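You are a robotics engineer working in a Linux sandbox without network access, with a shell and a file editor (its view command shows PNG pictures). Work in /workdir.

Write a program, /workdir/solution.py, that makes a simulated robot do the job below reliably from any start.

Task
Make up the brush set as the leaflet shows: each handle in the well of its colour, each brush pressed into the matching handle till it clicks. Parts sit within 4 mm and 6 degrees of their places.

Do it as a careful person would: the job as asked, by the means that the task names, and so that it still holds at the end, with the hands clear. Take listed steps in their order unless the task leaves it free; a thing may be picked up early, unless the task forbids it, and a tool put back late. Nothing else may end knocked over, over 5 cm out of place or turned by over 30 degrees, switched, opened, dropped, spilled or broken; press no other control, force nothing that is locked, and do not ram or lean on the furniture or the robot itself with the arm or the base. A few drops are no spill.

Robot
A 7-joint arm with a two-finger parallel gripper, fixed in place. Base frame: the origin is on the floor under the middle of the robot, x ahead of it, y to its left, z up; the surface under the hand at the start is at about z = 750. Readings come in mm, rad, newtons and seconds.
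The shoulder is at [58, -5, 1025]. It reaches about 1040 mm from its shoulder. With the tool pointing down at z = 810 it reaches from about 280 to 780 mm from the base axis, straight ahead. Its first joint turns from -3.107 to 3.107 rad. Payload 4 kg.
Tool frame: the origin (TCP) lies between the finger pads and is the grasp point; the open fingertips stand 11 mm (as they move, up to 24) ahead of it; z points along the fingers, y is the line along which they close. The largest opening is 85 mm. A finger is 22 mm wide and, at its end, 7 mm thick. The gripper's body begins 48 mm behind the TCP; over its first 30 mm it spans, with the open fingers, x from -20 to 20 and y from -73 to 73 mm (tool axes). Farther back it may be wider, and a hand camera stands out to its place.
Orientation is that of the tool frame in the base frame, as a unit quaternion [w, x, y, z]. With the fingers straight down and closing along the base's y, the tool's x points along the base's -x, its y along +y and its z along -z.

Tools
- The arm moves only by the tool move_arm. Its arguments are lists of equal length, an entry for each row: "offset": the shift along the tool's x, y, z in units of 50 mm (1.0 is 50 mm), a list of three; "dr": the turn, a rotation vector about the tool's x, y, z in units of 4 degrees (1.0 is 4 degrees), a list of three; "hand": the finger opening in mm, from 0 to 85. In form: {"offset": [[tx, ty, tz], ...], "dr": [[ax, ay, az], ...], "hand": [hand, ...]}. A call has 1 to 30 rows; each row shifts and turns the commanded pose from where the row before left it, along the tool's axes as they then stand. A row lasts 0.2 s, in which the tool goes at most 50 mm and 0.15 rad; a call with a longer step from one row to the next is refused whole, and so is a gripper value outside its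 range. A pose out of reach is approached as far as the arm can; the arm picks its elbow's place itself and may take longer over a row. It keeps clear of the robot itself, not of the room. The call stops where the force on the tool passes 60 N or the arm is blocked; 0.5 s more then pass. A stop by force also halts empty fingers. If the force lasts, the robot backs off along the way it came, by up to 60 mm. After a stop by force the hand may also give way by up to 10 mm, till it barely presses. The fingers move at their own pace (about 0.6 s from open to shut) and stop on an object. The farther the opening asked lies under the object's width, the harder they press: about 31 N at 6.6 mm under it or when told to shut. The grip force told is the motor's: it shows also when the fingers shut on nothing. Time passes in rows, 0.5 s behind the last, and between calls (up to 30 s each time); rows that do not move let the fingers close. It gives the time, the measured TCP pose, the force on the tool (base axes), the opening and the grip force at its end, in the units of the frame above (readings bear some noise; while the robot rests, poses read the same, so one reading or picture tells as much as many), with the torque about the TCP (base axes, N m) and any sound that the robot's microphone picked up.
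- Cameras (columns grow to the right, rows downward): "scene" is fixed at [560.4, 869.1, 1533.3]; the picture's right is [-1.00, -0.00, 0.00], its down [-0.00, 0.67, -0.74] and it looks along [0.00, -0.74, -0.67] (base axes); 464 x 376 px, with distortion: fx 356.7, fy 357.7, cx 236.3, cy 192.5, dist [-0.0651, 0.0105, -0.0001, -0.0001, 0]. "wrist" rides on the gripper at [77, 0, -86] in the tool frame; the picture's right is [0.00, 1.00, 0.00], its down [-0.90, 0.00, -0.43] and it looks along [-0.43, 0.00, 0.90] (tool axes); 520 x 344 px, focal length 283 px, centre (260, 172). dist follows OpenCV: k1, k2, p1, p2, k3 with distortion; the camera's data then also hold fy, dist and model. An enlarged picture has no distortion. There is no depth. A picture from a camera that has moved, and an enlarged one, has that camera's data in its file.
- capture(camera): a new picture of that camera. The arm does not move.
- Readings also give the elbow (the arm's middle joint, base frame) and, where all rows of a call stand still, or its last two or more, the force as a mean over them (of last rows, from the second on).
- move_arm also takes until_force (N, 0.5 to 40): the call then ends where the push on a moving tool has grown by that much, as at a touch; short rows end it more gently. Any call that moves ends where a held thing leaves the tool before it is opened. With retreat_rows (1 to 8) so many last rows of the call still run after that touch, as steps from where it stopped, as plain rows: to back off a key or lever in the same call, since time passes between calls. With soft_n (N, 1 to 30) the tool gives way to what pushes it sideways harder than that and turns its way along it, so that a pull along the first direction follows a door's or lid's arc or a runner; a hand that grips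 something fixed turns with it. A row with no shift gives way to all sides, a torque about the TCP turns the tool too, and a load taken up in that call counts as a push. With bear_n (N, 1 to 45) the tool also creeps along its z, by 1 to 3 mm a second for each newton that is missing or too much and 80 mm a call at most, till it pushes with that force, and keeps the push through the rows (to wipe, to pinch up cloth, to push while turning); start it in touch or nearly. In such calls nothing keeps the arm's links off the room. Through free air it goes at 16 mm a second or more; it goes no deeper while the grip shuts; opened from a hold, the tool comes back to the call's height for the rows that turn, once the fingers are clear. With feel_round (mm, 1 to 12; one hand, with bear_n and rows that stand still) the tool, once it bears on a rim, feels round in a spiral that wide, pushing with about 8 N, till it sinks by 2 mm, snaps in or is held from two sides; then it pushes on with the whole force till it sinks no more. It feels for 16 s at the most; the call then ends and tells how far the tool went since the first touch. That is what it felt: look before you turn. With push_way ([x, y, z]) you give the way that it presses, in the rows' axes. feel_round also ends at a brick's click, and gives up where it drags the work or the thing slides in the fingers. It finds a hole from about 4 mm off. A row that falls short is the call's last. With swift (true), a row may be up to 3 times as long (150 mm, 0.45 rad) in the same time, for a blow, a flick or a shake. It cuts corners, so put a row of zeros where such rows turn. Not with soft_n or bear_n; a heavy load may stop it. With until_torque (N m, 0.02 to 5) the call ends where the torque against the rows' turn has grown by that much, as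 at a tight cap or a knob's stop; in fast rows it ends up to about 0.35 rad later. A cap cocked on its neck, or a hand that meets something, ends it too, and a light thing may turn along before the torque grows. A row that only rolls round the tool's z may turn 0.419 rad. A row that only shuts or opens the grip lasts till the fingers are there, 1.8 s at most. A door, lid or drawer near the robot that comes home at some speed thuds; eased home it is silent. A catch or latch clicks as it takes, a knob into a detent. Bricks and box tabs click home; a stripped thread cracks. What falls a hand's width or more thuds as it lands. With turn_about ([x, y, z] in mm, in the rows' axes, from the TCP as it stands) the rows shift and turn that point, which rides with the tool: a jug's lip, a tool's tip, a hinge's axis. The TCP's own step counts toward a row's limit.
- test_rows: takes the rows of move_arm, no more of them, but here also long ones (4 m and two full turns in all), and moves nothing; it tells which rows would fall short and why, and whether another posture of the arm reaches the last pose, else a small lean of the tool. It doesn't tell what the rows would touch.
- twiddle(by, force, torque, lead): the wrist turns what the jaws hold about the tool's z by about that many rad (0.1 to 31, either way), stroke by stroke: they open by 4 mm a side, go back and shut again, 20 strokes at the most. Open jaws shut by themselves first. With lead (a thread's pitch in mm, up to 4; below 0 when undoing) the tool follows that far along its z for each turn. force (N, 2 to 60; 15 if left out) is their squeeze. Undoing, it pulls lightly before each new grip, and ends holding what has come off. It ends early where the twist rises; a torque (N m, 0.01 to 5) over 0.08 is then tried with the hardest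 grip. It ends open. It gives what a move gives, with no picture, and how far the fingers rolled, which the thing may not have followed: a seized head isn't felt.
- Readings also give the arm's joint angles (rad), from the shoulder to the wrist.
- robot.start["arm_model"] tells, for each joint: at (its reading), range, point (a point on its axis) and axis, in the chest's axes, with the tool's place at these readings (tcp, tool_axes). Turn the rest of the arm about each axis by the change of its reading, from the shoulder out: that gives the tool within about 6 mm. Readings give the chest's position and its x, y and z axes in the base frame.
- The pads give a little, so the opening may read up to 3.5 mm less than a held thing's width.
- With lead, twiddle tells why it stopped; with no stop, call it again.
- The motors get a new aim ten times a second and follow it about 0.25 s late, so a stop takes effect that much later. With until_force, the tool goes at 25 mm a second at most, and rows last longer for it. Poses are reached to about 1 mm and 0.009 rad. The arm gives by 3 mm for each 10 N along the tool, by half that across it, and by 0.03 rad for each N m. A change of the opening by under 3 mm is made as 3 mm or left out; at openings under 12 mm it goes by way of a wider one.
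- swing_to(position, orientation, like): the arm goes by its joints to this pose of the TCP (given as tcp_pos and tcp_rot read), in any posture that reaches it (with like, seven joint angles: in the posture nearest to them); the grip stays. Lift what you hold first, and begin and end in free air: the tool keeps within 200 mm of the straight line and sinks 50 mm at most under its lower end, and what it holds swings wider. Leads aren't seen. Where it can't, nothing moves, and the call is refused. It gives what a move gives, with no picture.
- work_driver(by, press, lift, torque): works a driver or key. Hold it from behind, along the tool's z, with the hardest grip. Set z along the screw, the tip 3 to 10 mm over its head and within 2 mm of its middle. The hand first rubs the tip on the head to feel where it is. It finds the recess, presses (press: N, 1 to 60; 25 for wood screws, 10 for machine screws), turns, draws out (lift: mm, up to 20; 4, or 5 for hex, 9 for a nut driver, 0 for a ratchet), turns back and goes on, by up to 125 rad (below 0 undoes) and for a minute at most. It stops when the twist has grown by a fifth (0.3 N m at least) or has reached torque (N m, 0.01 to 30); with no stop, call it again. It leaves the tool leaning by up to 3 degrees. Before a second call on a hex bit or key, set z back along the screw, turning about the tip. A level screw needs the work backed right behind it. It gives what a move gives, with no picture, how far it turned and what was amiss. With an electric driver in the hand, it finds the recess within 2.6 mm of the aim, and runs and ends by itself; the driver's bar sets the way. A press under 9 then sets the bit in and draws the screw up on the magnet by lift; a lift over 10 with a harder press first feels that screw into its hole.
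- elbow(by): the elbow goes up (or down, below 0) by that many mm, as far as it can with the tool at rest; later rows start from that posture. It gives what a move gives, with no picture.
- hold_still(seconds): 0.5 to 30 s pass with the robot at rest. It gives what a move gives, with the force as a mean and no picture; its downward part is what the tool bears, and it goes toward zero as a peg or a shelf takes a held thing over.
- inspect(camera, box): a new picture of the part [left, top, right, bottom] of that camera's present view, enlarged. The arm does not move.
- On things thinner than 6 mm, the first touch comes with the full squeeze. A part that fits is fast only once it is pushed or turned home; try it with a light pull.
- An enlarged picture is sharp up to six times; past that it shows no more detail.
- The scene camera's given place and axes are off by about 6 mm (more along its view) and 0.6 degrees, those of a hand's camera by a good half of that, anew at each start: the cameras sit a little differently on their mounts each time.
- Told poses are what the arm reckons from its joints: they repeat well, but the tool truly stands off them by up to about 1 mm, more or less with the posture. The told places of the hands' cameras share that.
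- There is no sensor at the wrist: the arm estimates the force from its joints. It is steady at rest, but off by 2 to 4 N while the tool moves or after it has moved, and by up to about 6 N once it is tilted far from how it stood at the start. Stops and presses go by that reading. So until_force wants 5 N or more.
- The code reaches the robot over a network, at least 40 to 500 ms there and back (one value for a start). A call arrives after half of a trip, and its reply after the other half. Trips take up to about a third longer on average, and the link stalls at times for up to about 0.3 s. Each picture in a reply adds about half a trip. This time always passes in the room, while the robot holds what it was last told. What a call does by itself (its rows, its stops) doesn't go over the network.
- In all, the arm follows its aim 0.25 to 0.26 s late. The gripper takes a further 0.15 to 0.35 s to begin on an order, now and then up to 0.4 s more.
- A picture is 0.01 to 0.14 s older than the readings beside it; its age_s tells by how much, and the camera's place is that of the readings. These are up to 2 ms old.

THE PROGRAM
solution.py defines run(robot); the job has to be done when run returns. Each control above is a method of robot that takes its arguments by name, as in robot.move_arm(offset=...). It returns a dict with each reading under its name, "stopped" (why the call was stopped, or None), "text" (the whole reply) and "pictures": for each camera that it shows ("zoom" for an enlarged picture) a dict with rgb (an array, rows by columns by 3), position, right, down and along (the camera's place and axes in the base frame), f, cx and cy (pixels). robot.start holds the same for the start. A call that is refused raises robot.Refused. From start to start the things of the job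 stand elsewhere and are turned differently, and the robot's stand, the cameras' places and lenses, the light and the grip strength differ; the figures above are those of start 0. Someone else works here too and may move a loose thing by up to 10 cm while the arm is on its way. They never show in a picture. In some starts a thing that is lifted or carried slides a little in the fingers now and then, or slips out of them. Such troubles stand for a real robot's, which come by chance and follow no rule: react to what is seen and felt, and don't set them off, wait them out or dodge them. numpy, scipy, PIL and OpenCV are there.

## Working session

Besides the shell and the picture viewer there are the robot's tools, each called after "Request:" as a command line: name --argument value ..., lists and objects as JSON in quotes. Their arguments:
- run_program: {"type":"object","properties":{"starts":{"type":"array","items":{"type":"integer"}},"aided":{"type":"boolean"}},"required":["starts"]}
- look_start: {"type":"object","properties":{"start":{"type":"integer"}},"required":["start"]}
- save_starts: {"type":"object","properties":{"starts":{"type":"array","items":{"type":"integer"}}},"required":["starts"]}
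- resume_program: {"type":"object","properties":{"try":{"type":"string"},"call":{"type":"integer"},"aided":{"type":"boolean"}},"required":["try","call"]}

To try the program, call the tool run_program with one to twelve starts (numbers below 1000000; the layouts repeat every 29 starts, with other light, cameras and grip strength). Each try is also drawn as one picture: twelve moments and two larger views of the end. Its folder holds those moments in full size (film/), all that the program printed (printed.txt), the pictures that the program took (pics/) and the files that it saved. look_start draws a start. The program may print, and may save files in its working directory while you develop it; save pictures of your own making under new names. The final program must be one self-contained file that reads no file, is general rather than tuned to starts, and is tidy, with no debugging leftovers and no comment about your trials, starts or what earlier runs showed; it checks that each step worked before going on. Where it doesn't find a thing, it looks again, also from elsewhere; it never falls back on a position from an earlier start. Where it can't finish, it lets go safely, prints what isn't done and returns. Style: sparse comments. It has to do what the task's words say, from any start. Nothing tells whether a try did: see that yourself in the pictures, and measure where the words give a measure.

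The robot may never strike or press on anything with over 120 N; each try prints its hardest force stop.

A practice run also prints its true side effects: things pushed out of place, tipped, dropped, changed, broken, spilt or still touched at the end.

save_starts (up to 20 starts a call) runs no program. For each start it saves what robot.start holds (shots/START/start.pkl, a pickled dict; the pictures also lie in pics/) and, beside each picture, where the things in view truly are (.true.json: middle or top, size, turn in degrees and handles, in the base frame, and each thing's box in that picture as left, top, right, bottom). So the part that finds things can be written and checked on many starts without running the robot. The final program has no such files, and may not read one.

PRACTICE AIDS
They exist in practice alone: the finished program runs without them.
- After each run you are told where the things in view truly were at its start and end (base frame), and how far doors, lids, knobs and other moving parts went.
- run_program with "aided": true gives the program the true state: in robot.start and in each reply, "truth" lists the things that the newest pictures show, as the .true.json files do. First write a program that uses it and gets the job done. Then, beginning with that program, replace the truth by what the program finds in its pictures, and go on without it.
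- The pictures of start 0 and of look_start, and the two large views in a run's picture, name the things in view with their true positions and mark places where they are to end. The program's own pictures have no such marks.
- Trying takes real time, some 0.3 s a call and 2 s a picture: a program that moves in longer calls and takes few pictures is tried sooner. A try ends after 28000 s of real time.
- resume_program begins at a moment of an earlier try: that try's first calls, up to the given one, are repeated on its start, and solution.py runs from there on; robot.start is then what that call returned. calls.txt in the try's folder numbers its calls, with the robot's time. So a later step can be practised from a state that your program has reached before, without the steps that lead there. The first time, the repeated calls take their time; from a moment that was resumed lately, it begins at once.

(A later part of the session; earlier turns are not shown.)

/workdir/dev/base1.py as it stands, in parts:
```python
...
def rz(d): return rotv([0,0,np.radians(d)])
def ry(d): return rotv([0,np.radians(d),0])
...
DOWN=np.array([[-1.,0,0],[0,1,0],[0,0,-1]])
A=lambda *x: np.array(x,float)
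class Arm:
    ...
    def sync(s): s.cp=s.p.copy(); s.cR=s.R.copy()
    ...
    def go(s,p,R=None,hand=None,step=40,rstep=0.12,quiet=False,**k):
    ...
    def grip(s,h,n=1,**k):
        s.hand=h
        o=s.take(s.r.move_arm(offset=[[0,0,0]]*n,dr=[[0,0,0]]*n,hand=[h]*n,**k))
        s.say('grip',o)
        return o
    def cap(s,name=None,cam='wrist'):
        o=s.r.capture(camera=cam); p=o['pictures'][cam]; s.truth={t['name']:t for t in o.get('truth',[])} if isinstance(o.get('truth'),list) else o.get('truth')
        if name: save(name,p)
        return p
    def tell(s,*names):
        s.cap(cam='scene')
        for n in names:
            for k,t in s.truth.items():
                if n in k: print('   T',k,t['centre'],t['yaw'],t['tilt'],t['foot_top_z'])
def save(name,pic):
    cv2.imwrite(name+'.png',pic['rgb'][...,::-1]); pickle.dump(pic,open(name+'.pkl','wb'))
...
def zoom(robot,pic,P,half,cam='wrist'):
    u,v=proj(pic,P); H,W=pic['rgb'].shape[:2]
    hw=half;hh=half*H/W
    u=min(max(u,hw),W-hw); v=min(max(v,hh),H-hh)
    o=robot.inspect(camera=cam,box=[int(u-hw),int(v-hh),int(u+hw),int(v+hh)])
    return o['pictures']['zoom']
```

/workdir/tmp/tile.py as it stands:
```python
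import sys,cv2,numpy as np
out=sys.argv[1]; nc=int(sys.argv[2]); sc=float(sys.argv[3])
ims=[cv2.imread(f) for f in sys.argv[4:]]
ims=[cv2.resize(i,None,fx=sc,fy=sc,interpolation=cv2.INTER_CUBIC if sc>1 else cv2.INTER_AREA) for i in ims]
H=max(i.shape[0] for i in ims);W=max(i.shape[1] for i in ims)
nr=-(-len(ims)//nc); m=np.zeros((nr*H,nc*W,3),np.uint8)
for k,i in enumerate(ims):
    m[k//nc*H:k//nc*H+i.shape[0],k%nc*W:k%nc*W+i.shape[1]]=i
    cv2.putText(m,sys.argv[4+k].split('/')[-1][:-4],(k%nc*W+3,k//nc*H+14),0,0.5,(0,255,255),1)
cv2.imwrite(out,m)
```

```bash
cd /workdir; sed -e 's/the force on the tool changed by as much as was asked; the commanded pose now lies on the row.s line, as far along as the tool got/UF/g' runs/007_start0/printed.txt | cut -c1-200 | head -95; cd runs/007_start0;  python3 ../../tmp/tile.py ../../tmp/a.png 3 1 h_yellow.png hz_yellow.png hz_red.png b_yellow.png bz_yellow.png bs_yellow.png b_red.png bz_red.png bs_red.png
```

```text
grip [527.9 277.  821.5] -> [527.2 276.5 821.4] a0.005 F [-0.9, 0.3, 4.2] op 17.9 30.7 t 5.6 
   T yellow brush handle [530.0, 276.0, 888.0] -58.0 0 [853.0, 923.0]
go [737.9 153.  859.5] -> [736.8 152.2 859.7] a0.005 F [-2.9, -2.4, 2.8] op 17.9 30.5 t 11.1 
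   T yellow brush handle [739.0, 151.0, 836.0] -58.0 0 [801.0, 871.0]
go [737.9 153.  817.5] -> [736.4 153.5 827. ] a0.007 F [-4.9, -0.5, 4.2] op 17.9 31.0 t 14.9 stopped in row 11: UF stopped in row 11: UF
   T yellow brush handle [739.0, 153.0, 803.0] -58.0 0 [768.0, 838.0]
grip [736.4 153.5 827. ] -> [737.4 152.7 826.9] a0.008 F [-1.7, -0.9, 1.3] op 29.6 0.1 t 16.4 
   T yellow brush handle [739.0, 153.0, 803.0] -58.0 0 [768.0, 838.0]
grip [640.9 242.  821.5] -> [642.  240.8 820.8] a0.005 F [-2.2, -0.3, 4.4] op 17.6 30.4 t 22.8 
go [640.9 242.  911.5] -> [641.8 240.  911.2] a0.007 F [-1.8, -0.4, 2.5] op 17.6 31.1 t 24.5 
   T orange brush handle [643.0, 239.0, 887.0] 17.0 0 [852.0, 922.0]
go [739.4 199.  859.5] -> [740.7 198.1 859.7] a0.007 F [-2.2, -1.1, 4.2] op 17.6 30.7 t 27.6 
   T orange brush handle [741.0, 197.0, 836.0] 17.0 0 [801.0, 871.0]
go [739.4 199.  817.5] -> [741.2 199.3 852.7] a0.008 F [-2.7, 0.9, 4.3] op 17.6 31.0 t 30.4 stopped in row 5: UF stopped in row 5: UF
   T orange brush handle [742.0, 198.0, 829.0] 17.0 0 [794.0, 864.0]
grip [741.2 199.3 852.7] -> [739.3 201.9 827.1] a0.064 F [-2.3, -1.0, 1.9] op 17.6 30.6 t 46.3 stopped in row 5: it sank and bears again, or is held from two sides; the commanded pose is now the measu
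   T orange brush handle [739.0, 200.0, 803.0] 17.0 3 [768.0, 839.0]
grip [739.3 201.9 827.1] -> [739.3 202.  827.1] a0.000 F [-1.6, -0.2, 1.2] op 30.4 0.1 t 47.9 
   T orange brush handle [738.0, 199.0, 803.0] 17.0 0 [768.0, 838.0]
grip [475.9 356.  821.5] -> [475.7 356.  820.9] a0.002 F [-2.0, 1.2, 3.4] op 17.9 30.9 t 55.8 
   T red brush handle [478.0, 356.0, 887.0] -90.0 0 [851.0, 922.0]
go [737.9 248.  859.5] -> [737.8 248.9 859.2] a0.002 F [-3.8, 0.4, 3.7] op 17.9 30.7 t 61.5 
   T red brush handle [740.0, 248.0, 836.0] -90.0 0 [801.0, 871.0]
go [737.9 248.  817.5] -> [738.5 248.8 852.7] a0.002 F [-2.5, 2.5, 4.5] op 17.9 31.1 t 64.2 stopped in row 5: UF stopped in row 5: UF
   T red brush handle [740.0, 248.0, 829.0] -90.0 0 [794.0, 864.0]
grip [738.5 248.8 852.7] -> [738.4 247.9 827. ] a0.064 F [-3.0, -0.2, 3.7] op 17.9 30.8 t 75.3 stopped in row 5: it sank and bears again, or is held from two sides; the commanded pose is now the measu
   T red brush handle [739.0, 246.0, 803.0] -90.0 4 [768.0, 839.0]
grip [738.4 247.9 827. ] -> [738.4 248.  827. ] a0.000 F [-2.6, -0.3, 3.1] op 29.6 0.1 t 77.0 
   T red brush handle [738.0, 245.0, 803.0] -90.0 0 [768.0, 838.0]
grip [597.9 -88.  864.5] -> [597.9 -87.6 863.7] a0.004 F [-3.6, -2.2, 3.0] op 19.9 30.5 t 86.3 
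   T yellow tube brush [600.0, -89.0, 990.0] 0.0 0 [930.0, 1051.0]
go [737.9 153.  944.5] -> [738.7 152.6 944. ] a0.003 F [-0.8, -1.8, 3.5] op 19.9 30.7 t 93.0 
   T yellow tube brush [741.0, 152.0, 905.0] 0.0 0 [844.0, 965.0]
go [737.9 153.  910.5] -> [738.7 153.5 937.3] a0.010 F [-3.5, -0.5, 3.3] op 19.9 31.0 t 96.6 stopped in row 6: UF stopped in row 6: UF
   T yellow tube brush [742.0, 153.0, 898.0] 0.0 1 [838.0, 959.0]
grip [738.7 153.5 937.3] -> [738.2 150.4 937.4] a0.046 F [-0.5, 1.7, 15.4] op 19.9 31.0 t 114.3  the tool went since the first touch: [-2.7, -2.7, 0.1]
   T yellow tube brush [741.0, 149.0, 898.0] 2.0 1 [838.0, 959.0]
go [738.2 150.4 935.9] -> [738.2 150.4 937.3] a0.003 F [-1.1, 2.1, 16.4] op 19.9 31.0 t 115.5 
go [738.2 150.4 934.4] -> [738.1 150.6 937.1] a0.003 F [-0.7, 1.7, 18.7] op 19.9 30.4 t 116.5 
go [738.2 150.4 932.9] -> [738.2 150.7 937.1] a0.004 F [-0.9, 1.8, 19.7] op 19.9 31.5 t 117.4 
go [738.2 150.4 931.4] -> [738.5 150.9 936.9] a0.006 F [0.6, 2.4, 20.0] op 19.9 31.0 t 118.4 
go [738.2 150.4 929.9] -> [738.3 151.1 936.8] a0.012 F [1.3, 3.2, 21.5] op 19.9 31.2 t 119.3 
go [738.2 150.4 928.4] -> [739.  151.1 936.6] a0.011 F [1.1, 3.7, 23.4] op 19.9 30.9 t 120.2 
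go [738.2 150.4 926.9] -> [739.  151.  936.6] a0.013 F [0.9, 3.8, 24.6] op 19.9 30.9 t 121.1 
go [738.2 150.4 925.4] -> [738.8 151.1 936.5] a0.017 F [0.8, 3.6, 25.4] op 19.9 30.9 t 122.1 
   T yellow brush handle [740.0, 152.0, 803.0] -55.0 5 [767.0, 839.0]
   T yellow tube brush [743.0, 150.0, 898.0] 2.0 2 [837.0, 959.0]
grip [738.2 150.4 925.4] -> [738.6 151.6 936.9] a0.017 F [-3.7, 2.3, 4.1] op 45.6 0.0 t 124.6 
go [ 738.2  150.4 1005.4] -> [736.8 148.3 994.8] a0.024 F [-1.4, -1.9, 2.0] op 45.6 0.1 t 126.1 
   T yellow brush handle [738.0, 153.0, 803.0] -55.0 0 [768.0, 838.0]
   T yellow tube brush [674.0, 136.0, 788.0] -162.0 108 [759.0, 817.0]
go [ 662.9  -88.  1030. ] -> [ 661.9  -89.7 1023.9] a0.024 F [-0.7, 0.3, 0.9] op 45.6 0.1 t 128.6 
go [662.9 -88.  864.5] -> [657.7 -91.2 858.1] a0.025 F [1.6, -0.2, 3.0] op 45.6 0.0 t 131.1 
grip [662.9 -88.  864.5] -> [657.8 -88.2 857.8] a0.024 F [-0.3, 3.4, 1.8] op 12.1 30.9 t 133.1 
go [ 662.9  -88.  1030. ] -> [ 661.8  -89.7 1023.6] a0.028 F [-3.3, 1.2, 2.1] op 12.1 30.4 t 135.7 
   T red tube brush [669.0, -91.0, 990.0] 2.0 0 [929.0, 1050.0]
go [ 737.9  246.5 1030. ] -> [ 738.2  245.  1017.5] a0.027 F [-3.6, -1.8, 2.7] op 12.1 30.6 t 138.5 
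go [737.9 246.5 944.5] -> [735.7 244.1 932.9] a0.024 F [-2.1, 0.0, 2.9] op 12.1 31.0 t 140.3 
   T red tube brush [744.0, 243.0, 900.0] 2.0 1 [839.0, 960.0]
go [737.9 246.5 910.5] -> [736.6 244.5 931.5] a0.018 F [-3.1, -1.7, 3.0] op 12.1 31.1 t 143.7 stopped in row 5: UF stopped in row 5: UF
   T red tube brush [745.0, 243.0, 899.0] 2.0 1 [838.0, 959.0]
go [736.6 244.5 930. ] -> [736.  244.7 931.5] a0.006 F [-4.3, 0.1, 5.8] op 12.1 30.8 t 144.9 
go [736.6 244.5 928.5] -> [736.3 244.7 931.4] a0.004 F [-4.4, 0.2, 7.0] op 12.1 30.6 t 145.9 
go [736.6 244.5 927. ] -> [737.1 244.6 931.3] a0.002 F [-4.6, 0.3, 9.1] op 12.1 31.1 t 146.8 
go [736.6 244.5 925.5] -> [737.2 243.9 931.2] a0.002 F [-4.7, 0.1, 9.7] op 12.1 30.9 t 147.7 
go [736.6 244.5 924. ] -> [737.  244.3 931.2] a0.002 F [-4.2, -0.8, 11.0] op 12.1 30.9 t 148.6 
go [736.6 244.5 922.5] -> [737.6 244.6 931. ] a0.005 F [-4.1, -0.2, 11.3] op 12.1 30.6 t 149.5 
go [736.6 244.5 921. ] -> [737.6 244.2 931. ] a0.007 F [-4.5, 0.0, 13.5] op 12.1 30.8 t 150.5 
go [736.6 244.5 919.5] -> [737.8 244.5 930.9] a0.009 F [-4.7, -0.3, 15.1] op 12.1 30.8 t 151.4 
   T red brush handle [739.0, 245.0, 803.0] -90.0 3 [767.0, 838.0]
   T red tube brush [747.0, 243.0, 898.0] 2.0 1 [837.0, 959.0]
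grip [736.6 244.5 919.5] -> [738.1 244.5 930.1] a0.008 F [-4.7, 0.8, 2.8] op 45.6 0.0 t 153.6  heard: thud
   T red brush handle [738.0, 245.0, 803.0] -90.0 0 [768.0, 838.0]
   T red tube brush [818.0, 208.0, 763.0] -172.0 98 [747.0, 779.0]
go [ 532.9 -152.  1030. ] -> [ 531.8 -152.3 1032.4] a0.009 F [-3.1, -0.1, 4.1] op 45.6 0.1 t 159.0 
go [ 532.9 -152.   864.5] -> [ 530.7 -151.6  865.6] a0.009 F [-1.9, -0.3, 3.8] op 45.6 0.1 t 161.5 
grip [ 532.9 -152.   864.5] -> [ 530.6 -151.9  866. ] a0.009 F [-1.8, -0.5, 3.6] op 16.0 30.8 t 163.5 
go [ 532.9 -152.  1030. ] -> [ 531.7 -152.1 1032. ] a0.009 F [-1.9, -1.9, 1.7] op 16.0 30.9 t 166.1 
   T orange tube brush [537.0, -152.0, 990.0] 0.0 0 [930.0, 1051.0]
go [740.9 199.  944.5] -> [740.  197.5 943.1] a0.009 F [-2.4, 0.2, 2.2] op 16.0 30.6 t 171.2 
   T orange tube brush [745.0, 197.0, 902.0] 0.0 0 [842.0, 963.0]
go [740.9 199.  910.5] -> [740.2 198.1 939.5] a0.002 F [-3.5, -0.2, 2.6] op 16.0 31.0 t 174.7 stopped in row 5: UF stopped in row 5: UF
   T orange tube brush [746.0, 197.0, 899.0] 0.0 1 [838.0, 959.0]
grip [740.2 198.1 939.5] -> [741.6 193.8 939.2] a0.032 F [-0.4, -0.7, 12.6] op 16.0 30.6 t 192.6  the tool went since the first touch: [-1.2, -4.2, -0.2]
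   T orange tube brush [747.0, 193.0, 898.0] 2.0 1 [838.0, 959.0]
go [741.6 193.8 937.7] -> [741.4 193.9 939.1] a0.000 F [-0.9, -0.9, 14.3] op 16.0 30.6 t 193.8 
go [741.6 193.8 936.2] -> [741.8 193.9 939. ] a0.003 F [-1.1, -1.0, 15.6] op 16.0 30.9 t 194.8 
go [741.6 193.8 934.7] -> [742.4 194.  938.9] a0.003 F [-0.8, -1.3, 17.8] op 16.0 30.9 t 195.7 
go [741.6 193.8 933.2] -> [742.3 193.9 938.9] a0.006 F [-0.8, -1.1, 19.2] op 16.0 30.5 t 196.6 
go [741.6 193.8 931.7] -> [742.5 193.9 938.8] a0.008 F [-0.8, -1.2, 20.2] op 16.0 31.2 t 197.5 
go [741.6 193.8 930.2] -> [742.9 193.8 938.9] a0.010 F [-0.8, -1.2, 22.6] op 16.0 30.7 t 198.4 
go [741.6 193.8 928.7] -> [743.4 193.7 938.8] a0.010 F [-1.7, -1.2, 24.0] op 16.0 30.8 t 199.3 
go [741.6 193.8 927.2] -> [743.1 193.6 938.7] a0.014 F [-1.6, -1.5, 26.4] op 16.0 31.1 t 200.2 
   T orange brush handle [740.0, 197.0, 803.0] 14.0 8 [767.0, 839.0]
   T orange tube brush [749.0, 192.0, 898.0] 2.0 1 [837.0, 958.0]
```

View /workdir/tmp/a.png

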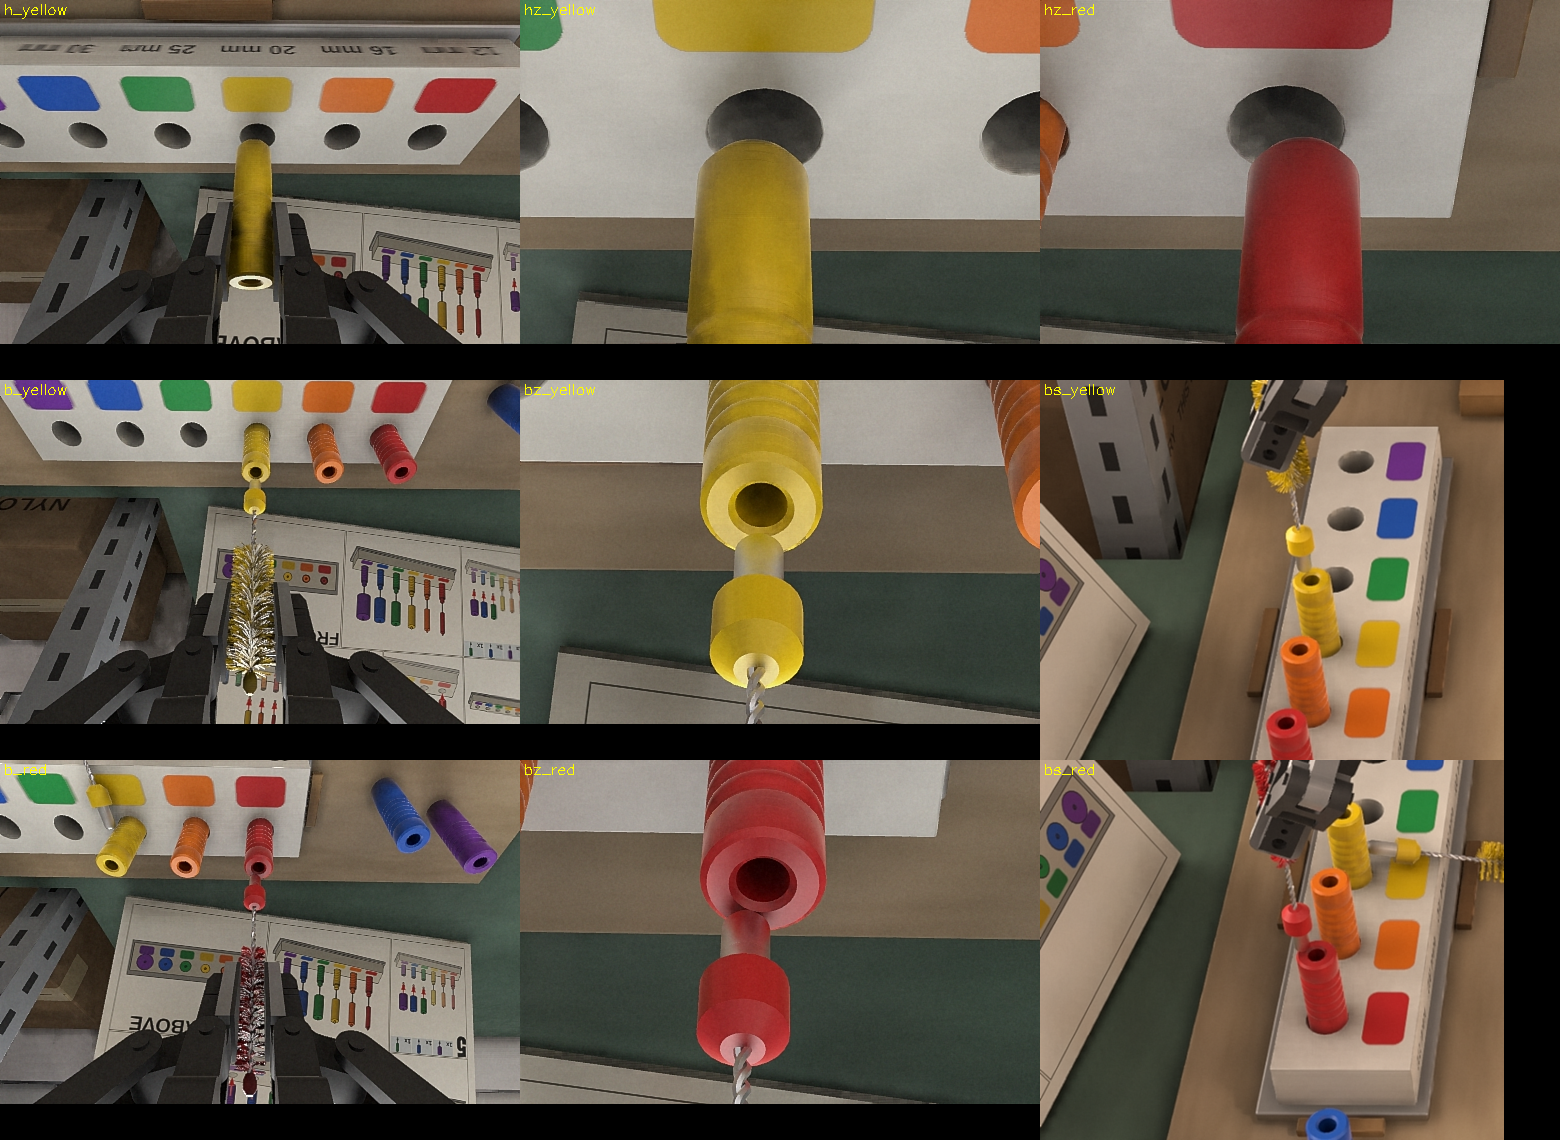

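```bash
cd /workdir
sed -i 's/o\[.stopped.\] or .., *\*extra)/*[e[:130].replace("the force on the tool changed by as much as was asked; the commanded pose now lies on the row\x27s line, as f","UF") for e in extra])/' dev/base1.py
cat > dev/e4.py <<'E'
def run(robot):
    a=Arm(robot)
    R=ry(-25)@DOWN; pad=R@A(0,0,5); up=A(0,0,1)
    def fine(p,loc):
        for i in range(3):
            e=p+R@loc-(a.p+a.R@loc)
            if np.linalg.norm(e)<0.5: break
            a.go(a.cp+e,quiet=True)
    def handle(name,h,wy):
        g=A(h[0],h[1],817)-pad
        a.go(g+up*90,R,hand=45,quiet=True); a.go(g,step=20,quiet=True); a.grip(0)
        loc=a.R.T@(A(h[0],h[1],762)-a.p)
        a.go(g+up*90,step=20,quiet=True)
        w=A(738,wy,794)-R@loc
        a.go(w+up*60,quiet=True); a.go(w+up*4,step=20,quiet=True); fine(w+up*4,loc)
        o=a.go(w-up*36,step=4,until_force=8)
        a.grip(30); a.go(a.cp+up*80,step=20,quiet=True); a.tell(name+' brush handle')
    handle('yellow',(530,277),153)
    handle('orange',(643,242),199)
    handle('red',(478,356),245)
    def brush(name,h,wy,offs,mode):
        g=A(h[0],h[1],850)-pad
        a.go(A(g[0],g[1],1030),R,hand=45,quiet=True); a.go(g,step=20,quiet=True); a.grip(0)
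        loc=a.R.T@(A(h[0],h[1],764)-a.p)
        a.go(A(g[0],g[1],1030),step=20,quiet=True); a.tell(name+' tube')
        w=A(738,wy,838)-R@loc
        a.go(A(w[0],w[1],1030),quiet=True)
        for off in offs:
            a.go(w+off+up*3,R,step=20,quiet=True); fine(w+off+up*3,loc)
            print('off',off,'tip',np.round(a.p+a.R@loc,1))
            o=a.go(a.cp-up*20,step=2,until_force=6); print('  tip',np.round(a.p+a.R@loc,1)); a.tell(name)
            if 'click' in o['text']: break
        if mode==0:
            for i in range(12):
                o=a.go(a.cp-up*1.5)
                if 'click' in o['text'] or o['contact_force'][2]>35: break
        elif mode==1:
            o=a.go(a.cp-up*20,step=2,until_force=25)
        else:
            o=a.grip(0,n=10,bear_n=25,push_way=(a.R.T@-up).tolist()); a.sync()
        a.tell(name)
        a.grip(45); a.go(a.cp+up*80,step=20); a.tell(name)
    brush('yellow',(600,-88),153,[A(3,0,0),A(-3,0,0),A(2,0,0),A(-2,0,0),A(0,0,0)],0)
    brush('red',(665,-88),245,[A(0,3,0),A(0,-3,0),A(0,2,0),A(0,-2,0),A(0,0,0)],1)
    brush('orange',(535,-152),199,[A(0,0,0)],2)
E
cat dev/base1.py dev/e4.py > solution.py
```

```text
(no output)
```

Request:
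run_program --starts '[0]' --aided true

```text
start 0: the program ran to its end; ended at 192 s after 139 calls; force stops 0; side effects: none; picture: runs/008_start0/film.png
truly, at the start (base frame, mm): red brush handle middle [478.0, 356.0, 797.0], turned -90.0 degrees; orange brush handle middle [643.0, 242.0, 797.0], turned 18.0 degrees; yellow brush handle middle [530.0, 277.0, 797.0], turned -58.0 degrees; green brush handle middle [511.0, 477.0, 785.0], turned -112.0 degrees; blue brush handle middle [721.0, 335.0, 797.0], turned -179.0 degrees; purple brush handle middle [736.0, 383.0, 797.0], turned -43.0 degrees; red tube brush middle [665.0, -88.0, 824.0], turned 0.0 degrees; orange tube brush middle [535.0, -152.0, 824.0], turned 0.0 degrees; yellow tube brush middle [600.0, -88.0, 824.0], turned 0.0 degrees; green tube brush middle [665.0, -152.0, 824.0], turned 0.0 degrees; blue tube brush middle [643.0, -303.0, 765.0], turned -127.0 degrees; purple tube brush middle [508.0, 16.0, 780.0], turned -51.0 degrees; brush set kit board middle [635.0, 130.0, 764.0], turned -90.0 degrees; white brush stand middle [730.0, 130.0, 778.0], turned -90.0 degrees
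truly, at the end (base frame, mm): red brush handle middle [738.0, 244.0, 803.0], turned -89.0 degrees; orange brush handle middle [739.0, 199.0, 803.0], turned 17.0 degrees; yellow brush handle middle [738.0, 153.0, 803.0], turned -60.0 degrees; green brush handle middle [511.0, 477.0, 785.0], turned -112.0 degrees; blue brush handle middle [721.0, 335.0, 797.0], turned -179.0 degrees; purple brush handle middle [736.0, 383.0, 797.0], turned -43.0 degrees; red tube brush middle [738.0, 244.0, 885.0], turned 0.0 degrees; orange tube brush middle [739.0, 199.0, 885.0], turned 0.0 degrees; yellow tube brush middle [738.0, 153.0, 885.0], turned 0.0 degrees; blue tube brush middle [643.0, -303.0, 765.0], turned -127.0 degrees; purple tube brush middle [516.0, 6.0, 780.0], turned -56.0 degrees; white brush stand middle [730.0, 130.0, 778.0], turned -90.0 degrees; brush set kit board middle [635.0, 130.0, 764.0], turned -90.0 degrees; brush set leaflet middle [972.0, 290.0, 883.0], turned -100.0 degrees
.8 914.6] a0.002 F [-2.3, 0.0, 8.2] op 12.1 30.1 t 142.4
  tip [739.  246.5 824.5]
   T red brush handle [739.0, 245.0, 803.0] -89.0 1 [768.0, 838.0]
   T red tube brush [739.0, 246.0, 886.0] 1.0 0 [825.0, 946.0]
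off [ 0. -2.  0.] tip [738.4 242.7 840.7]
go [737.3 243.3 910.4] -> [737.2 243.2 927.9] a0.005 F [-2.4, -0.8, 5.8] op 12.1 31.3 t 148.4 stopped in row 6: UFar alo
  tip [739.4 242.7 837.8]
   T red brush handle [739.0, 245.0, 803.0] -89.0 1 [768.0, 838.0]
   T red tube brush [740.0, 242.0, 899.0] 1.0 0 [838.0, 959.0]
off [0. 0. 0.] tip [738.2 244.9 840.4]
go [736.5 245.5 911.4] -> [736.6 245.9 914.6] a0.006 F [-3.9, 1.5, 8.0] op 12.1 30.8 t 155.3
  tip [739.  245.5 824.5]
   T red brush handle [739.0, 245.0, 803.0] -89.0 1 [768.0, 838.0]
   T red tube brush [739.0, 245.0, 886.0] 0.0 0 [825.0, 946.0]
go [736.5 245.5 891.4] -> [738.5 247.1 913.2] a0.016 F [-4.4, -0.2, 27.1] op 12.1 31.0 t 158.3 heard: snap
   T red brush handle [739.0, 246.0, 803.0] -89.0 2 [767.0, 838.0]
   T red tube brush [741.0, 246.0, 884.0] 0.0 1 [824.0, 945.0]
grip [736.5 245.5 891.4] -> [738.5 247.  913.6] a0.013 F [-1.4, 0.9, 3.2] op 45.6 0.0 t 161.0
go [736.5 245.5 971.4] -> [736.7 245.2 971.5] a0.006 F [-0.9, -1.0, 2.0] op 45.6 0.2 t 162.6
   T red brush handle [738.0, 245.0, 803.0] -89.0 0 [768.0, 838.0]
   T red tube brush [738.0, 245.0, 885.0] 0.0 0 [824.0, 945.0]
go [ 532.9 -152.  1030. ] -> [ 531.4 -150.9 1031.1] a0.004 F [-1.9, -1.2, 2.1] op 45.6 0.0 t 166.0
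grip [ 532.9 -152.   854.5] -> [ 531.7 -151.   854.7] a0.006 F [-4.2, 0.1, 3.5] op 16.0 30.8 t 170.7
   T orange tube brush [535.0, -151.0, 1000.0] 0.0 0 [939.0, 1060.0]
off [0. 0. 0.] tip [737.5 197.9 840.2]
go [734.4 199.6 911.6] -> [735.1 200.1 915.3] a0.006 F [-2.4, 0.7, 6.3] op 16.0 30.9 t 184.0
  tip [738.4 198.9 824.6]
   T orange brush handle [738.0, 199.0, 803.0] 17.0 1 [768.0, 838.0]
   T orange tube brush [739.0, 199.0, 886.0] 0.0 0 [825.0, 946.0]
grip [734.4 199.6 911.6] -> [736.9 201.1 913.6] a0.017 F [-4.4, 0.3, 24.6] op 16.0 31.5 t 187.0 heard: snap
   T orange brush handle [739.0, 199.0, 803.0] 17.0 2 [767.0, 838.0]
   T orange tube brush [741.0, 200.0, 884.0] 0.0 1 [824.0, 945.0]
grip [736.9 201.1 913.6] -> [736.4 201.1 914.1] a0.002 F [-1.9, 1.0, 3.5] op 45.6 0.0 t 189.8
go [736.9 201.1 993.6] -> [735.9 200.1 974.6] a0.018 F [-2.7, 1.9, 0.6] op 45.6 0.0 t 191.4
   T orange brush handle [739.0, 199.0, 803.0] 17.0 0 [768.0, 838.0]
   T orange tube brush [739.0, 199.0, 885.0] 0.0 0 [824.0, 945.0]
```

```bash
cd /workdir; cut -c1-210 runs/008_start0/printed.txt | head -75
```

```text
grip [527.9 277.  821.5] -> [527.2 276.5 821.4] a0.005 F [-0.9, 0.3, 4.2] op 17.9 30.7 t 5.6
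go [735.  152.5 817.4] -> [734.8 153.4 827.1] a0.005 F [-2.7, 0.0, 4.3] op 17.9 30.5 t 14.6 stopped in row 10: UFar al
grip [734.8 153.4 827.1] -> [734.8 152.5 826.8] a0.000 F [-4.1, -1.0, 2.3] op 29.6 0.1 t 15.7
   T yellow brush handle [738.0, 152.0, 803.0] -58.0 0 [768.0, 838.0]
grip [640.9 242.  821.5] -> [640.7 240.5 821.7] a0.002 F [-2.7, -1.7, 4.1] op 17.6 31.4 t 22.0
go [735.7 197.5 817.7] -> [735.1 198.9 827.6] a0.010 F [-2.0, 3.5, 3.5] op 17.6 31.0 t 30.3 stopped in row 11: UFar al
grip [735.1 198.9 827.6] -> [734.8 196.3 827.3] a0.010 F [-2.7, 0.6, 4.2] op 30.4 0.1 t 31.6
   T orange brush handle [737.0, 198.0, 803.0] 17.0 0 [768.0, 838.0]
go [475.9 356.  821.5] -> [475.3 353.9 820.3] a0.011 F [-1.1, 1.2, 2.7] op 45.6 0.0 t 37.9
grip [475.9 356.  821.5] -> [475.2 353.9 820.6] a0.011 F [-1.4, 1.2, 2.7] op 17.9 30.6 t 39.2
go [735.  244.6 857.5] -> [735.4 242.7 856.5] a0.010 F [-1.7, 0.3, 1.7] op 17.9 30.5 t 46.6
go [734.8 242.4 816.6] -> [736.  242.9 851.8] a0.008 F [-2.2, -0.1, 2.9] op 17.9 30.7 t 48.2 stopped in row 4: UFar alo
grip [736.  242.9 851.8] -> [734.9 242.2 851.9] a0.000 F [-1.7, -0.9, 2.4] op 29.6 0.0 t 49.5
   T red brush handle [738.0, 244.0, 803.0] -89.0 0 [768.0, 838.0]
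grip [597.9 -88.  854.5] -> [597.7 -88.2 855.5] a0.008 F [-2.7, 0.6, 3.5] op 19.9 31.3 t 58.7
go [ 597.9  -88.  1030. ] -> [ 598.7  -88.7 1031.8] a0.008 F [-1.8, 0.7, 3.0] op 19.9 30.8 t 61.2
   T yellow tube brush [601.0, -89.0, 1000.0] 0.0 0 [939.0, 1061.0]
off [3. 0. 0.] tip [740.9 153.2 840.7]
go [739.  153.  912.5] -> [739.1 153.4 929.2] a0.005 F [-2.9, 2.0, 2.3] op 19.9 30.8 t 68.3 stopped in row 7: UFar alo
  tip [741.6 153.1 837.7]
   T yellow brush handle [738.0, 152.0, 803.0] -58.0 0 [768.0, 838.0]
   T yellow tube brush [742.0, 152.0, 898.0] 0.0 0 [838.0, 959.0]
off [-3.  0.  0.] tip [735.  153.5 841. ]
go [733.2 153.9 913. ] -> [733.6 154.1 916.1] a0.009 F [-2.9, -0.9, 6.4] op 19.9 31.0 t 75.0
  tip [737.  153.8 824.6]
   T yellow brush handle [738.0, 153.0, 803.0] -58.0 0 [768.0, 838.0]
   T yellow tube brush [737.0, 153.0, 886.0] 0.0 1 [825.0, 946.0]
off [2. 0. 0.] tip [739.8 153.2 841.1]
go [737.3 154.2 912.9] -> [736.8 154.1 916.8] a0.008 F [-3.5, 0.9, 4.3] op 19.9 30.7 t 80.2 stopped in row 10: UFar al
  tip [739.9 153.8 825.3]
   T yellow brush handle [739.0, 153.0, 803.0] -60.0 2 [768.0, 839.0]
   T yellow tube brush [740.0, 153.0, 886.0] 0.0 1 [826.0, 947.0]
off [-2.  0.  0.] tip [735.6 153.2 840.3]
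go [731.9 153.4 912.2] -> [733.6 153.5 916.5] a0.002 F [-2.0, -0.4, 4.6] op 19.9 31.1 t 87.3 stopped in row 10: UFar al
  tip [736.7 153.2 825. ]
   T yellow brush handle [738.0, 153.0, 803.0] -60.0 1 [768.0, 838.0]
   T yellow tube brush [737.0, 153.0, 886.0] 0.0 1 [825.0, 946.0]
off [0. 0. 0.] tip [738.1 153.  840.8]
go [736.3 154.  913.1] -> [736.2 154.  916.4] a0.002 F [-3.9, -0.6, 5.3] op 19.9 30.6 t 93.1
  tip [739.3 153.7 824.9]
   T yellow brush handle [739.0, 153.0, 803.0] -60.0 1 [768.0, 838.0]
   T yellow tube brush [739.0, 153.0, 886.0] 0.0 1 [825.0, 946.0]
go [736.3 154.  911.6] -> [736.3 154.3 916.2] a0.004 F [-4.6, -0.7, 7.8] op 19.9 30.7 t 94.4
go [736.3 154.  910.1] -> [736.4 154.1 916.2] a0.004 F [-4.9, -0.5, 9.1] op 19.9 30.8 t 95.3
go [736.3 154.  908.6] -> [736.6 154.5 916.1] a0.005 F [-5.2, -1.0, 10.5] op 19.9 31.2 t 96.3
go [736.3 154.  907.1] -> [736.8 154.4 916.2] a0.004 F [-5.7, -0.8, 12.3] op 19.9 31.0 t 97.2
go [736.3 154.  905.6] -> [736.5 154.4 916.1] a0.007 F [-4.8, -1.0, 13.7] op 19.9 31.7 t 98.1
go [736.3 154.  904.1] -> [736.5 154.5 915. ] a0.010 F [-4.5, -0.8, 14.4] op 19.9 30.9 t 99.1 heard: snap
go [736.3 154.  902.6] -> [736.7 154.6 914.9] a0.010 F [-4.4, -0.9, 15.1] op 19.9 30.6 t 100.0
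go [736.3 154.  901.1] -> [737.3 154.8 914.8] a0.012 F [-5.1, -1.1, 17.5] op 19.9 30.6 t 101.0
go [736.3 154.  899.6] -> [738.  154.8 914.7] a0.012 F [-4.1, -1.0, 19.0] op 19.9 30.6 t 101.9
go [736.3 154.  898.1] -> [738.1 155.  914.7] a0.016 F [-3.9, -1.1, 21.3] op 19.9 30.7 t 102.8
go [736.3 154.  896.6] -> [738.4 155.1 914.6] a0.018 F [-3.8, -1.2, 22.0] op 19.9 30.7 t 103.7
go [736.3 154.  895.1] -> [738.9 155.3 914.7] a0.020 F [-3.8, -1.2, 24.2] op 19.9 30.8 t 104.7
   T yellow brush handle [739.0, 154.0, 803.0] -60.0 2 [767.0, 838.0]
   T yellow tube brush [742.0, 154.0, 884.0] 0.0 2 [823.0, 945.0]
grip [736.3 154.  895.1] -> [738.7 155.3 915. ] a0.020 F [-2.1, 0.4, 1.8] op 45.6 0.0 t 107.3
go [736.3 154.  975.1] -> [736.7 153.4 974.9] a0.006 F [-3.8, 1.2, 2.2] op 45.6 0.1 t 108.9
   T yellow brush handle [738.0, 153.0, 803.0] -60.0 0 [768.0, 838.0]
   T yellow tube brush [738.0, 153.0, 885.0] 0.0 0 [824.0, 945.0]
grip [662.9 -88.  854.5] -> [662.8 -88.2 854.1] a0.009 F [-1.0, 1.2, 1.2] op 12.1 30.8 t 116.7
   T red tube brush [665.0, -90.0, 1000.0] 0.0 0 [939.0, 1060.0]
go [ 735.7  245.3 1030. ] -> [ 736.8  243.6 1029.4] a0.006 F [-1.7, -1.9, 4.7] op 12.1 31.1 t 122.3
off [0. 3. 0.] tip [737.8 247.1 841.6]
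go [735.7 248.3 912. ] -> [736.  248.2 927.6] a0.007 F [-1.6, 0.9, 2.7] op 12.1 30.9 t 129.7 stopped in row 7: UFar alo
  tip [738.4 248.4 837.5]
   T red brush handle [738.0, 245.0, 803.0] -89.0 0 [768.0, 838.0]
   T red tube brush [739.0, 248.0, 898.0] 0.0 0 [838.0, 959.0]
off [ 0. -3.  0.] tip [738.2 241.3 841.5]
go [736.  243.  911.7] -> [737.1 242.3 927.7] a0.002 F [-3.0, -0.7, 3.6] op 12.1 30.5 t 135.6 stopped in row 6: UFar alo
  tip [739.3 242.  837.6]
   T red brush handle [739.0, 245.0, 803.0] -89.0 1 [768.0, 838.0]
   T red tube brush [740.0, 241.0, 899.0] 1.0 0 [838.0, 959.0]
off [0. 2. 0.] tip [738.2 245.7 840.9]
go [736.7 246.9 910.8] -> [736.6 246.8 914.6] a0.002 F [-2.3, 0.0, 8.2] op 12.1 30.1 t 142.4
```

```bash
cd /workdir
python3 - <<'E'
import json,glob
for f in sorted(glob.glob('shots/*/pics/*.true.json')):
    for t in json.load(open(f))['things']:
        if not any(k in t['name'] for k in('brush handle','tube brush','kit board','white brush')): print(f,t)
for s in (14,19,28,20):
    for t in json.load(open(f'shots/{s}/pics/000_scene.true.json'))['things']:
        if t['tilt'] not in (0,90): print(s,t)
E
cat > tmp/ik.py <<'E'
import pickle,numpy as np
from scipy.spatial.transform import Rotation as Rot
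from scipy.optimize import least_squares
st=pickle.load(open('shots/0/start.pkl','rb')); M=st['arm_model']
def fk(q):
    R=np.eye(3);p=np.zeros(3);pts=[]
    for i in range(7):
        a=np.array(M['axis'][i]);c=np.array(M['point'][i]); pts.append(R@c+p)
        r=Rot.from_rotvec(a/np.linalg.norm(a)*(q[i]-M['at'][i])).as_matrix()
        p=p+R@(c-r@c);R=R@r
    return R@np.array(M['tcp'])+p+[0,0,1025],R@np.array(M['tool_axes']).T,np.array(pts)+[0,0,1025]
if __name__=='__main__':
    for q in ([0,0,0,0,0,0,0],[0,.5,0,1.3,0,1.34,0],[0,.5,0,1.3,0,1.34,1.57]):
        p,R,pts=fk(q);print(p.round(),R.round(2),pts.round())
    for s in range(29): print(s,pickle.load(open(f'shots/{s}/start.pkl','rb'))['joint angles'])
E
python3 tmp/ik.py
cat > dev/e5.py <<'E'
def run(robot):
    a=Arm(robot)
    def side(n):
        p=a.cap(cam='scene'); save(n,zoom(robot,p,a.p+A(0,0,110),75,'scene'))
    cam=robot.start['pictures']['scene']; d=cam['position']-A(450,100,1100); az=np.degrees(np.arctan2(d[1],d[0]))
    a.go([450,100,1050],rz(az-90)@DOWN,hand=30); side('g0')
    a.go([450,100,1050],rz(az-180)@DOWN); side('g1')
    print(a.o['text'])
    for w in (-100,-200,100,200):
        print(w,robot.test_rows(offset=[[0,0,0]],dr=[[0,0,w/4]],hand=[30])['text'])
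    print(robot.test_rows(offset=[[0,0,1],[0,-10,0],[0,10,0]],dr=[[0,0,0]]*3,hand=[30]*3))
    print(robot.swing_to(position=[500,0,1050],orientation=[0,0,1,0])['text'])
E
cat dev/base1.py dev/e5.py > solution.py
```

```text
shots/2/pics/000_scene.true.json {'name': 'carton of handles', 'centre': [610.0, 590.0, 805.0], 'size': [240.0, 220.0, 110.0], 'yaw': -90.0, 'tilt': 0, 'foot_top_z': [750.0, 860.0], 'box': [27, 110, 141, 197]}
shots/2/pics/000_wrist.true.json {'name': 'carton of handles', 'centre': [610.0, 590.0, 805.0], 'size': [240.0, 220.0, 110.0], 'yaw': -90.0, 'tilt': 0, 'foot_top_z': [750.0, 860.0], 'box': [394, 128, 520, 321]}
shots/7/pics/000_scene.true.json {'name': 'carton of handles', 'centre': [610.0, 590.0, 805.0], 'size': [240.0, 220.0, 110.0], 'yaw': -90.0, 'tilt': 0, 'foot_top_z': [750.0, 860.0], 'box': [161, 87, 252, 160]}
shots/7/pics/000_wrist.true.json {'name': 'carton of handles', 'centre': [610.0, 590.0, 805.0], 'size': [240.0, 220.0, 110.0], 'yaw': -90.0, 'tilt': 0, 'foot_top_z': [750.0, 860.0], 'box': [373, 122, 520, 293]}
14 {'name': 'yellow brush handle', 'centre': [555.0, 439.0, 782.0], 'size': [18.0, 18.0, 70.0], 'yaw': 177.0, 'tilt': 47, 'foot_top_z': [751.0, 813.0], 'box': [153, 308, 169, 317]}
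14 {'name': 'purple tube brush', 'centre': [507.0, -259.0, 778.0], 'size': [36.0, 36.0, 121.0], 'yaw': -29.0, 'tilt': 102, 'foot_top_z': [743.0, 814.0], 'box': [308, 166, 339, 179]}
19 {'name': 'blue brush handle', 'centre': [627.0, 439.0, 783.0], 'size': [18.0, 18.0, 70.0], 'yaw': -104.0, 'tilt': 49, 'foot_top_z': [752.0, 813.0], 'box': [99, 284, 125, 293]}
28 {'name': 'orange brush handle', 'centre': [713.0, 490.0, 782.0], 'size': [18.0, 18.0, 70.0], 'yaw': -151.0, 'tilt': 45, 'foot_top_z': [748.0, 815.0], 'box': [122, 273, 138, 281]}
28 {'name': 'yellow brush handle', 'centre': [537.0, 489.0, 782.0], 'size': [18.0, 18.0, 70.0], 'yaw': 96.0, 'tilt': 46, 'foot_top_z': [751.0, 813.0], 'box': [172, 308, 188, 319]}
20 {'name': 'orange tube brush', 'centre': [536.0, -207.0, 825.0], 'size': [16.0, 16.0, 121.0], 'yaw': 0.0, 'tilt': 6, 'foot_top_z': [764.0, 886.0], 'box': [294, 290, 307, 319]}
[6.00e+01 1.00e+00 2.07e+03] [[-1. -0.  0.]
 [ 0. -1.  0.]
 [ 0.  0.  1.]] [[ 6.000e+01  0.000e+00  8.970e+02]
 [ 6.000e+01 -5.000e+00  1.025e+03]
 [ 6.000e+01 -1.200e+01  1.235e+03]
 [ 6.000e+01 -5.000e+00  1.446e+03]
 [ 6.000e+01  1.000e+00  1.654e+03]
 [ 6.000e+01  1.000e+00  1.760e+03]
 [ 6.000e+01  1.000e+00  1.928e+03]]
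[5.680e+02 1.000e+00 1.013e+03] [[ 1.  0.  0.]
 [ 0. -1.  0.]
 [ 0. -0. -1.]] [[ 6.000e+01  0.000e+00  8.970e+02]
 [ 6.000e+01 -5.000e+00  1.025e+03]
 [ 1.610e+02 -1.200e+01  1.210e+03]
 [ 2.620e+02 -5.000e+00  1.394e+03]
 [ 4.650e+02  1.000e+00  1.347e+03]
 [ 5.680e+02  1.000e+00  1.323e+03]
 [ 5.680e+02  1.000e+00  1.155e+03]]
[5.680e+02 1.000e+00 1.013e+03] [[ 0.  1.  0.]
 [ 1. -0.  0.]
 [ 0.  0. -1.]] [[ 6.000e+01  0.000e+00  8.970e+02]
 [ 6.000e+01 -5.000e+00  1.025e+03]
 [ 1.610e+02 -1.200e+01  1.210e+03]
 [ 2.620e+02 -5.000e+00  1.394e+03]
 [ 4.650e+02  1.000e+00  1.347e+03]
 [ 5.680e+02  1.000e+00  1.323e+03]
 [ 5.680e+02  1.000e+00  1.155e+03]]
0 [-0.457, 0.382, -1.103, 1.365, 0.339, 1.593, 2.536]
1 [-0.063, 0.335, -0.737, 1.405, 0.225, 1.485, 2.477]
2 [0.407, 0.48, -0.276, 1.347, 0.129, 1.332, 2.457]
3 [-0.705, 0.443, -1.122, 1.606, 0.407, 1.351, 2.672]
4 [-0.429, 0.611, -0.937, 1.375, 0.489, 1.396, 2.639]
5 [-0.859, 0.522, -1.566, 1.585, 0.524, 1.557, 2.426]
6 [-1.789, 0.175, 0.003, 1.529, 0.0, 1.44, -1.349]
7 [0.508, 0.45, -0.168, 1.22, 0.073, 1.475, 2.475]
8 [-0.141, 0.466, 0.616, 1.237, -0.264, 1.517, -2.423]
9 [-0.003, 0.129, 0.524, 1.536, -0.066, 1.492, -2.611]
10 [-0.578, 0.41, -1.141, 1.471, 0.372, 1.497, 2.583]
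11 [0.302, 0.349, 0.747, 1.637, -0.246, 1.251, -2.649]
12 [-0.763, 0.442, -1.478, 1.484, 0.44, 1.609, 2.454]
13 [-0.574, 0.442, -1.122, 1.59, 0.403, 1.367, 2.548]
14 [-0.546, 0.276, 0.384, 1.346, -0.101, 1.541, -2.222]
15 [-0.066, 0.227, 0.405, 1.531, -0.091, 1.403, -2.663]
16 [2.093, -0.782, 1.41, 1.618, 0.771, 1.649, 2.47]
17 [-0.002, 0.236, 0.597, 1.48, -0.131, 1.466, -2.545]
18 [2.059, -0.784, 1.384, 1.59, 0.775, 1.689, 2.506]
19 [-0.546, 0.504, -1.129, 1.351, 0.452, 1.56, 2.608]
20 [0.117, 0.269, -0.552, 1.412, 0.141, 1.501, 2.478]
21 [-0.129, 0.492, 0.628, 1.372, -0.288, 1.368, -2.384]
22 [-0.201, 0.49, 0.59, 1.365, -0.272, 1.367, -2.351]
23 [0.037, 0.419, -0.688, 1.454, 0.267, 1.363, 2.405]
24 [0.812, 0.25, -0.017, 1.4, 0.003, 1.492, 2.314]
25 [-0.827, 0.286, 0.0, 1.607, 0.0, 1.248, -2.316]
26 [-0.648, 0.436, -1.368, 1.639, 0.433, 1.424, 2.375]
27 [-0.061, 0.354, -0.686, 1.349, 0.223, 1.515, 2.536]
28 [-0.298, 0.243, 0.518, 1.374, -0.12, 1.557, -2.335]
```

Request:
run_program --starts '[18]' --aided true

```text
start 18: the program ran to its end; ended at 11 s after 12 calls; force stops 0; side effects: none; picture: runs/009_start18/film.png
truly, at the start (base frame, mm): red brush handle middle [488.0, 151.0, 797.0], turned -22.0 degrees; orange brush handle middle [443.0, 79.0, 785.0], turned 28.0 degrees; yellow brush handle middle [623.0, 253.0, 797.0], turned -50.0 degrees; green brush handle middle [678.0, 256.0, 797.0], turned -178.0 degrees; blue brush handle middle [529.0, 166.0, 797.0], turned 79.0 degrees; purple brush handle middle [744.0, 394.0, 797.0], turned -94.0 degrees; red tube brush middle [665.0, -138.0, 824.0], turned 0.0 degrees; orange tube brush middle [535.0, -202.0, 824.0], turned 0.0 degrees; yellow tube brush middle [600.0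, -138.0, 824.0], turned 0.0 degrees; green tube brush middle [665.0, -202.0, 824.0], turned 0.0 degrees; blue tube brush middle [563.0, -55.0, 777.0], turned 71.0 degrees; purple tube brush middle [517.0, -246.0, 780.0], turned 54.0 degrees; brush set kit board middle [635.0, 80.0, 764.0], turned -90.0 degrees; white brush stand middle [730.0, 80.0, 778.0], turned -90.0 degrees
truly, at the end (base frame, mm): red brush handle middle [488.0, 151.0, 797.0], turned -22.0 degrees; orange brush handle middle [443.0, 79.0, 785.0], turned 28.0 degrees; yellow brush handle middle [623.0, 253.0, 797.0], turned -50.0 degrees; green brush handle middle [678.0, 256.0, 797.0], turned -178.0 degrees; blue brush handle middle [529.0, 166.0, 797.0], turned 79.0 degrees; purple brush handle middle [744.0, 394.0, 797.0], turned -94.0 degrees; red tube brush middle [665.0, -138.0, 824.0], turned 0.0 degrees; orange tube brush middle [535.0, -202.0, 824.0], turned 0.0 degrees; yellow tube brush middle [600.0, -138.0, 824.0], turned 0.0 degrees; green tube brush middle [665.0, -202.0, 824.0], turned 0.0 degrees; blue tube brush middle [563.0, -55.0, 777.0], turned 71.0 degrees; purple tube brush middle [517.0, -246.0, 780.0], turned 54.0 degrees; brush set kit board middle [635.0, 80.0, 764.0], turned -90.0 degrees; white brush stand middle [730.0, 80.0, 778.0], turned -90.0 degrees
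 posture of the arm reaches the last pose)", 'truth': [{'name': 'red brush handle', 'centre': [488.0, 151.0, 797.0], 'size': [18.0, 18.0, 70.0], 'yaw': -22.0, 'tilt': 0, 'foot_top_z': [762.0, 832.0]}, {'name': 'orange brush handle', 'centre': [443.0, 79.0, 785.0], 'size': [18.0, 18.0, 70.0], 'yaw': 28.0, 'tilt': 0, 'foot_top_z': [750.0, 820.0]}, {'name': 'yellow brush handle', 'centre': [623.0, 253.0, 797.0], 'size': [18.0, 18.0, 70.0], 'yaw': -50.0, 'tilt': 0, 'foot_top_z': [762.0, 832.0]}, {'name': 'green brush handle', 'centre': [678.0, 256.0, 797.0], 'size': [18.0, 18.0, 70.0], 'yaw': -178.0, 'tilt': 0, 'foot_top_z': [762.0, 832.0]}, {'name': 'blue brush handle', 'centre': [529.0, 166.0, 797.0], 'size': [18.0, 18.0, 70.0], 'yaw': 79.0, 'tilt': 0, 'foot_top_z': [762.0, 832.0]}, {'name': 'purple brush handle', 'centre': [744.0, 394.0, 797.0], 'size': [18.0, 18.0, 70.0], 'yaw': -94.0, 'tilt': 0, 'foot_top_z': [762.0, 832.0]}, {'name': 'red tube brush', 'centre': [665.0, -138.0, 824.0], 'size': [12.0, 12.0, 121.0], 'yaw': 0.0, 'tilt': 0, 'foot_top_z': [764.0, 885.0]}, {'name': 'orange tube brush', 'centre': [535.0, -202.0, 824.0], 'size': [16.0, 16.0, 121.0], 'yaw': 0.0, 'tilt': 0, 'foot_top_z': [764.0, 885.0]}, {'name': 'yellow tube brush', 'centre': [600.0, -138.0, 824.0], 'size': [20.0, 20.0, 121.0], 'yaw': 0.0, 'tilt': 0, 'foot_top_z': [764.0, 885.0]}, {'name': 'green tube brush', 'centre': [665.0, -202.0, 824.0], 'size': [25.0, 25.0, 121.0], 'yaw': 0.0, 'tilt': 0, 'foot_top_z': [764.0, 885.0]}, {'name': 'blue tube brush', 'centre': [563.0, -55.0, 777.0], 'size': [30.0, 30.0, 121.0], 'yaw': 71.0, 'tilt': 90, 'foot_top_z': [762.0, 792.0]}, {'name': 'purple tube brush', 'centre': [517.0, -246.0, 780.0], 'size': [36.0, 36.0, 121.0], 'yaw': 54.0, 'tilt': 90, 'foot_top_z':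 [762.0, 798.0]}, {'name': 'brush set kit board', 'centre': [635.0, 80.0, 764.0], 'size': [660.0, 350.0, 28.0], 'yaw': -90.0, 'tilt': 0, 'foot_top_z': [750.0, 778.0]}, {'name': 'white brush stand', 'centre': [730.0, 80.0, 778.0], 'size': [300.0, 80.0, 32.0], 'yaw': -90.0, 'tilt': 0, 'foot_top_z': [762.0, 794.0]}], 'pictures': {}}
t: 10.9
tcp_pos: [500.1, -0.4, 1050.2]
tcp_rot: [0.001, -0.001, 1.0, 0.001]
contact_force: [-0.1, 0.6, -0.8]
torque: [-0.21, -0.03, -0.02]
opening: 30.0
finger_force: 0.1
joint angles: [2.309, -0.78, 1.534, 1.487, 0.782, 1.655, 2.438]
elbow: [265.2, -208.2, 1328.0]
chest position: [-0.1, 0.0, 1024.9]
chest axes: [[1.0, 0.0, 0.0], [0.0, 1.0, 0.0], [0.0, 0.0, 1.0]]
```

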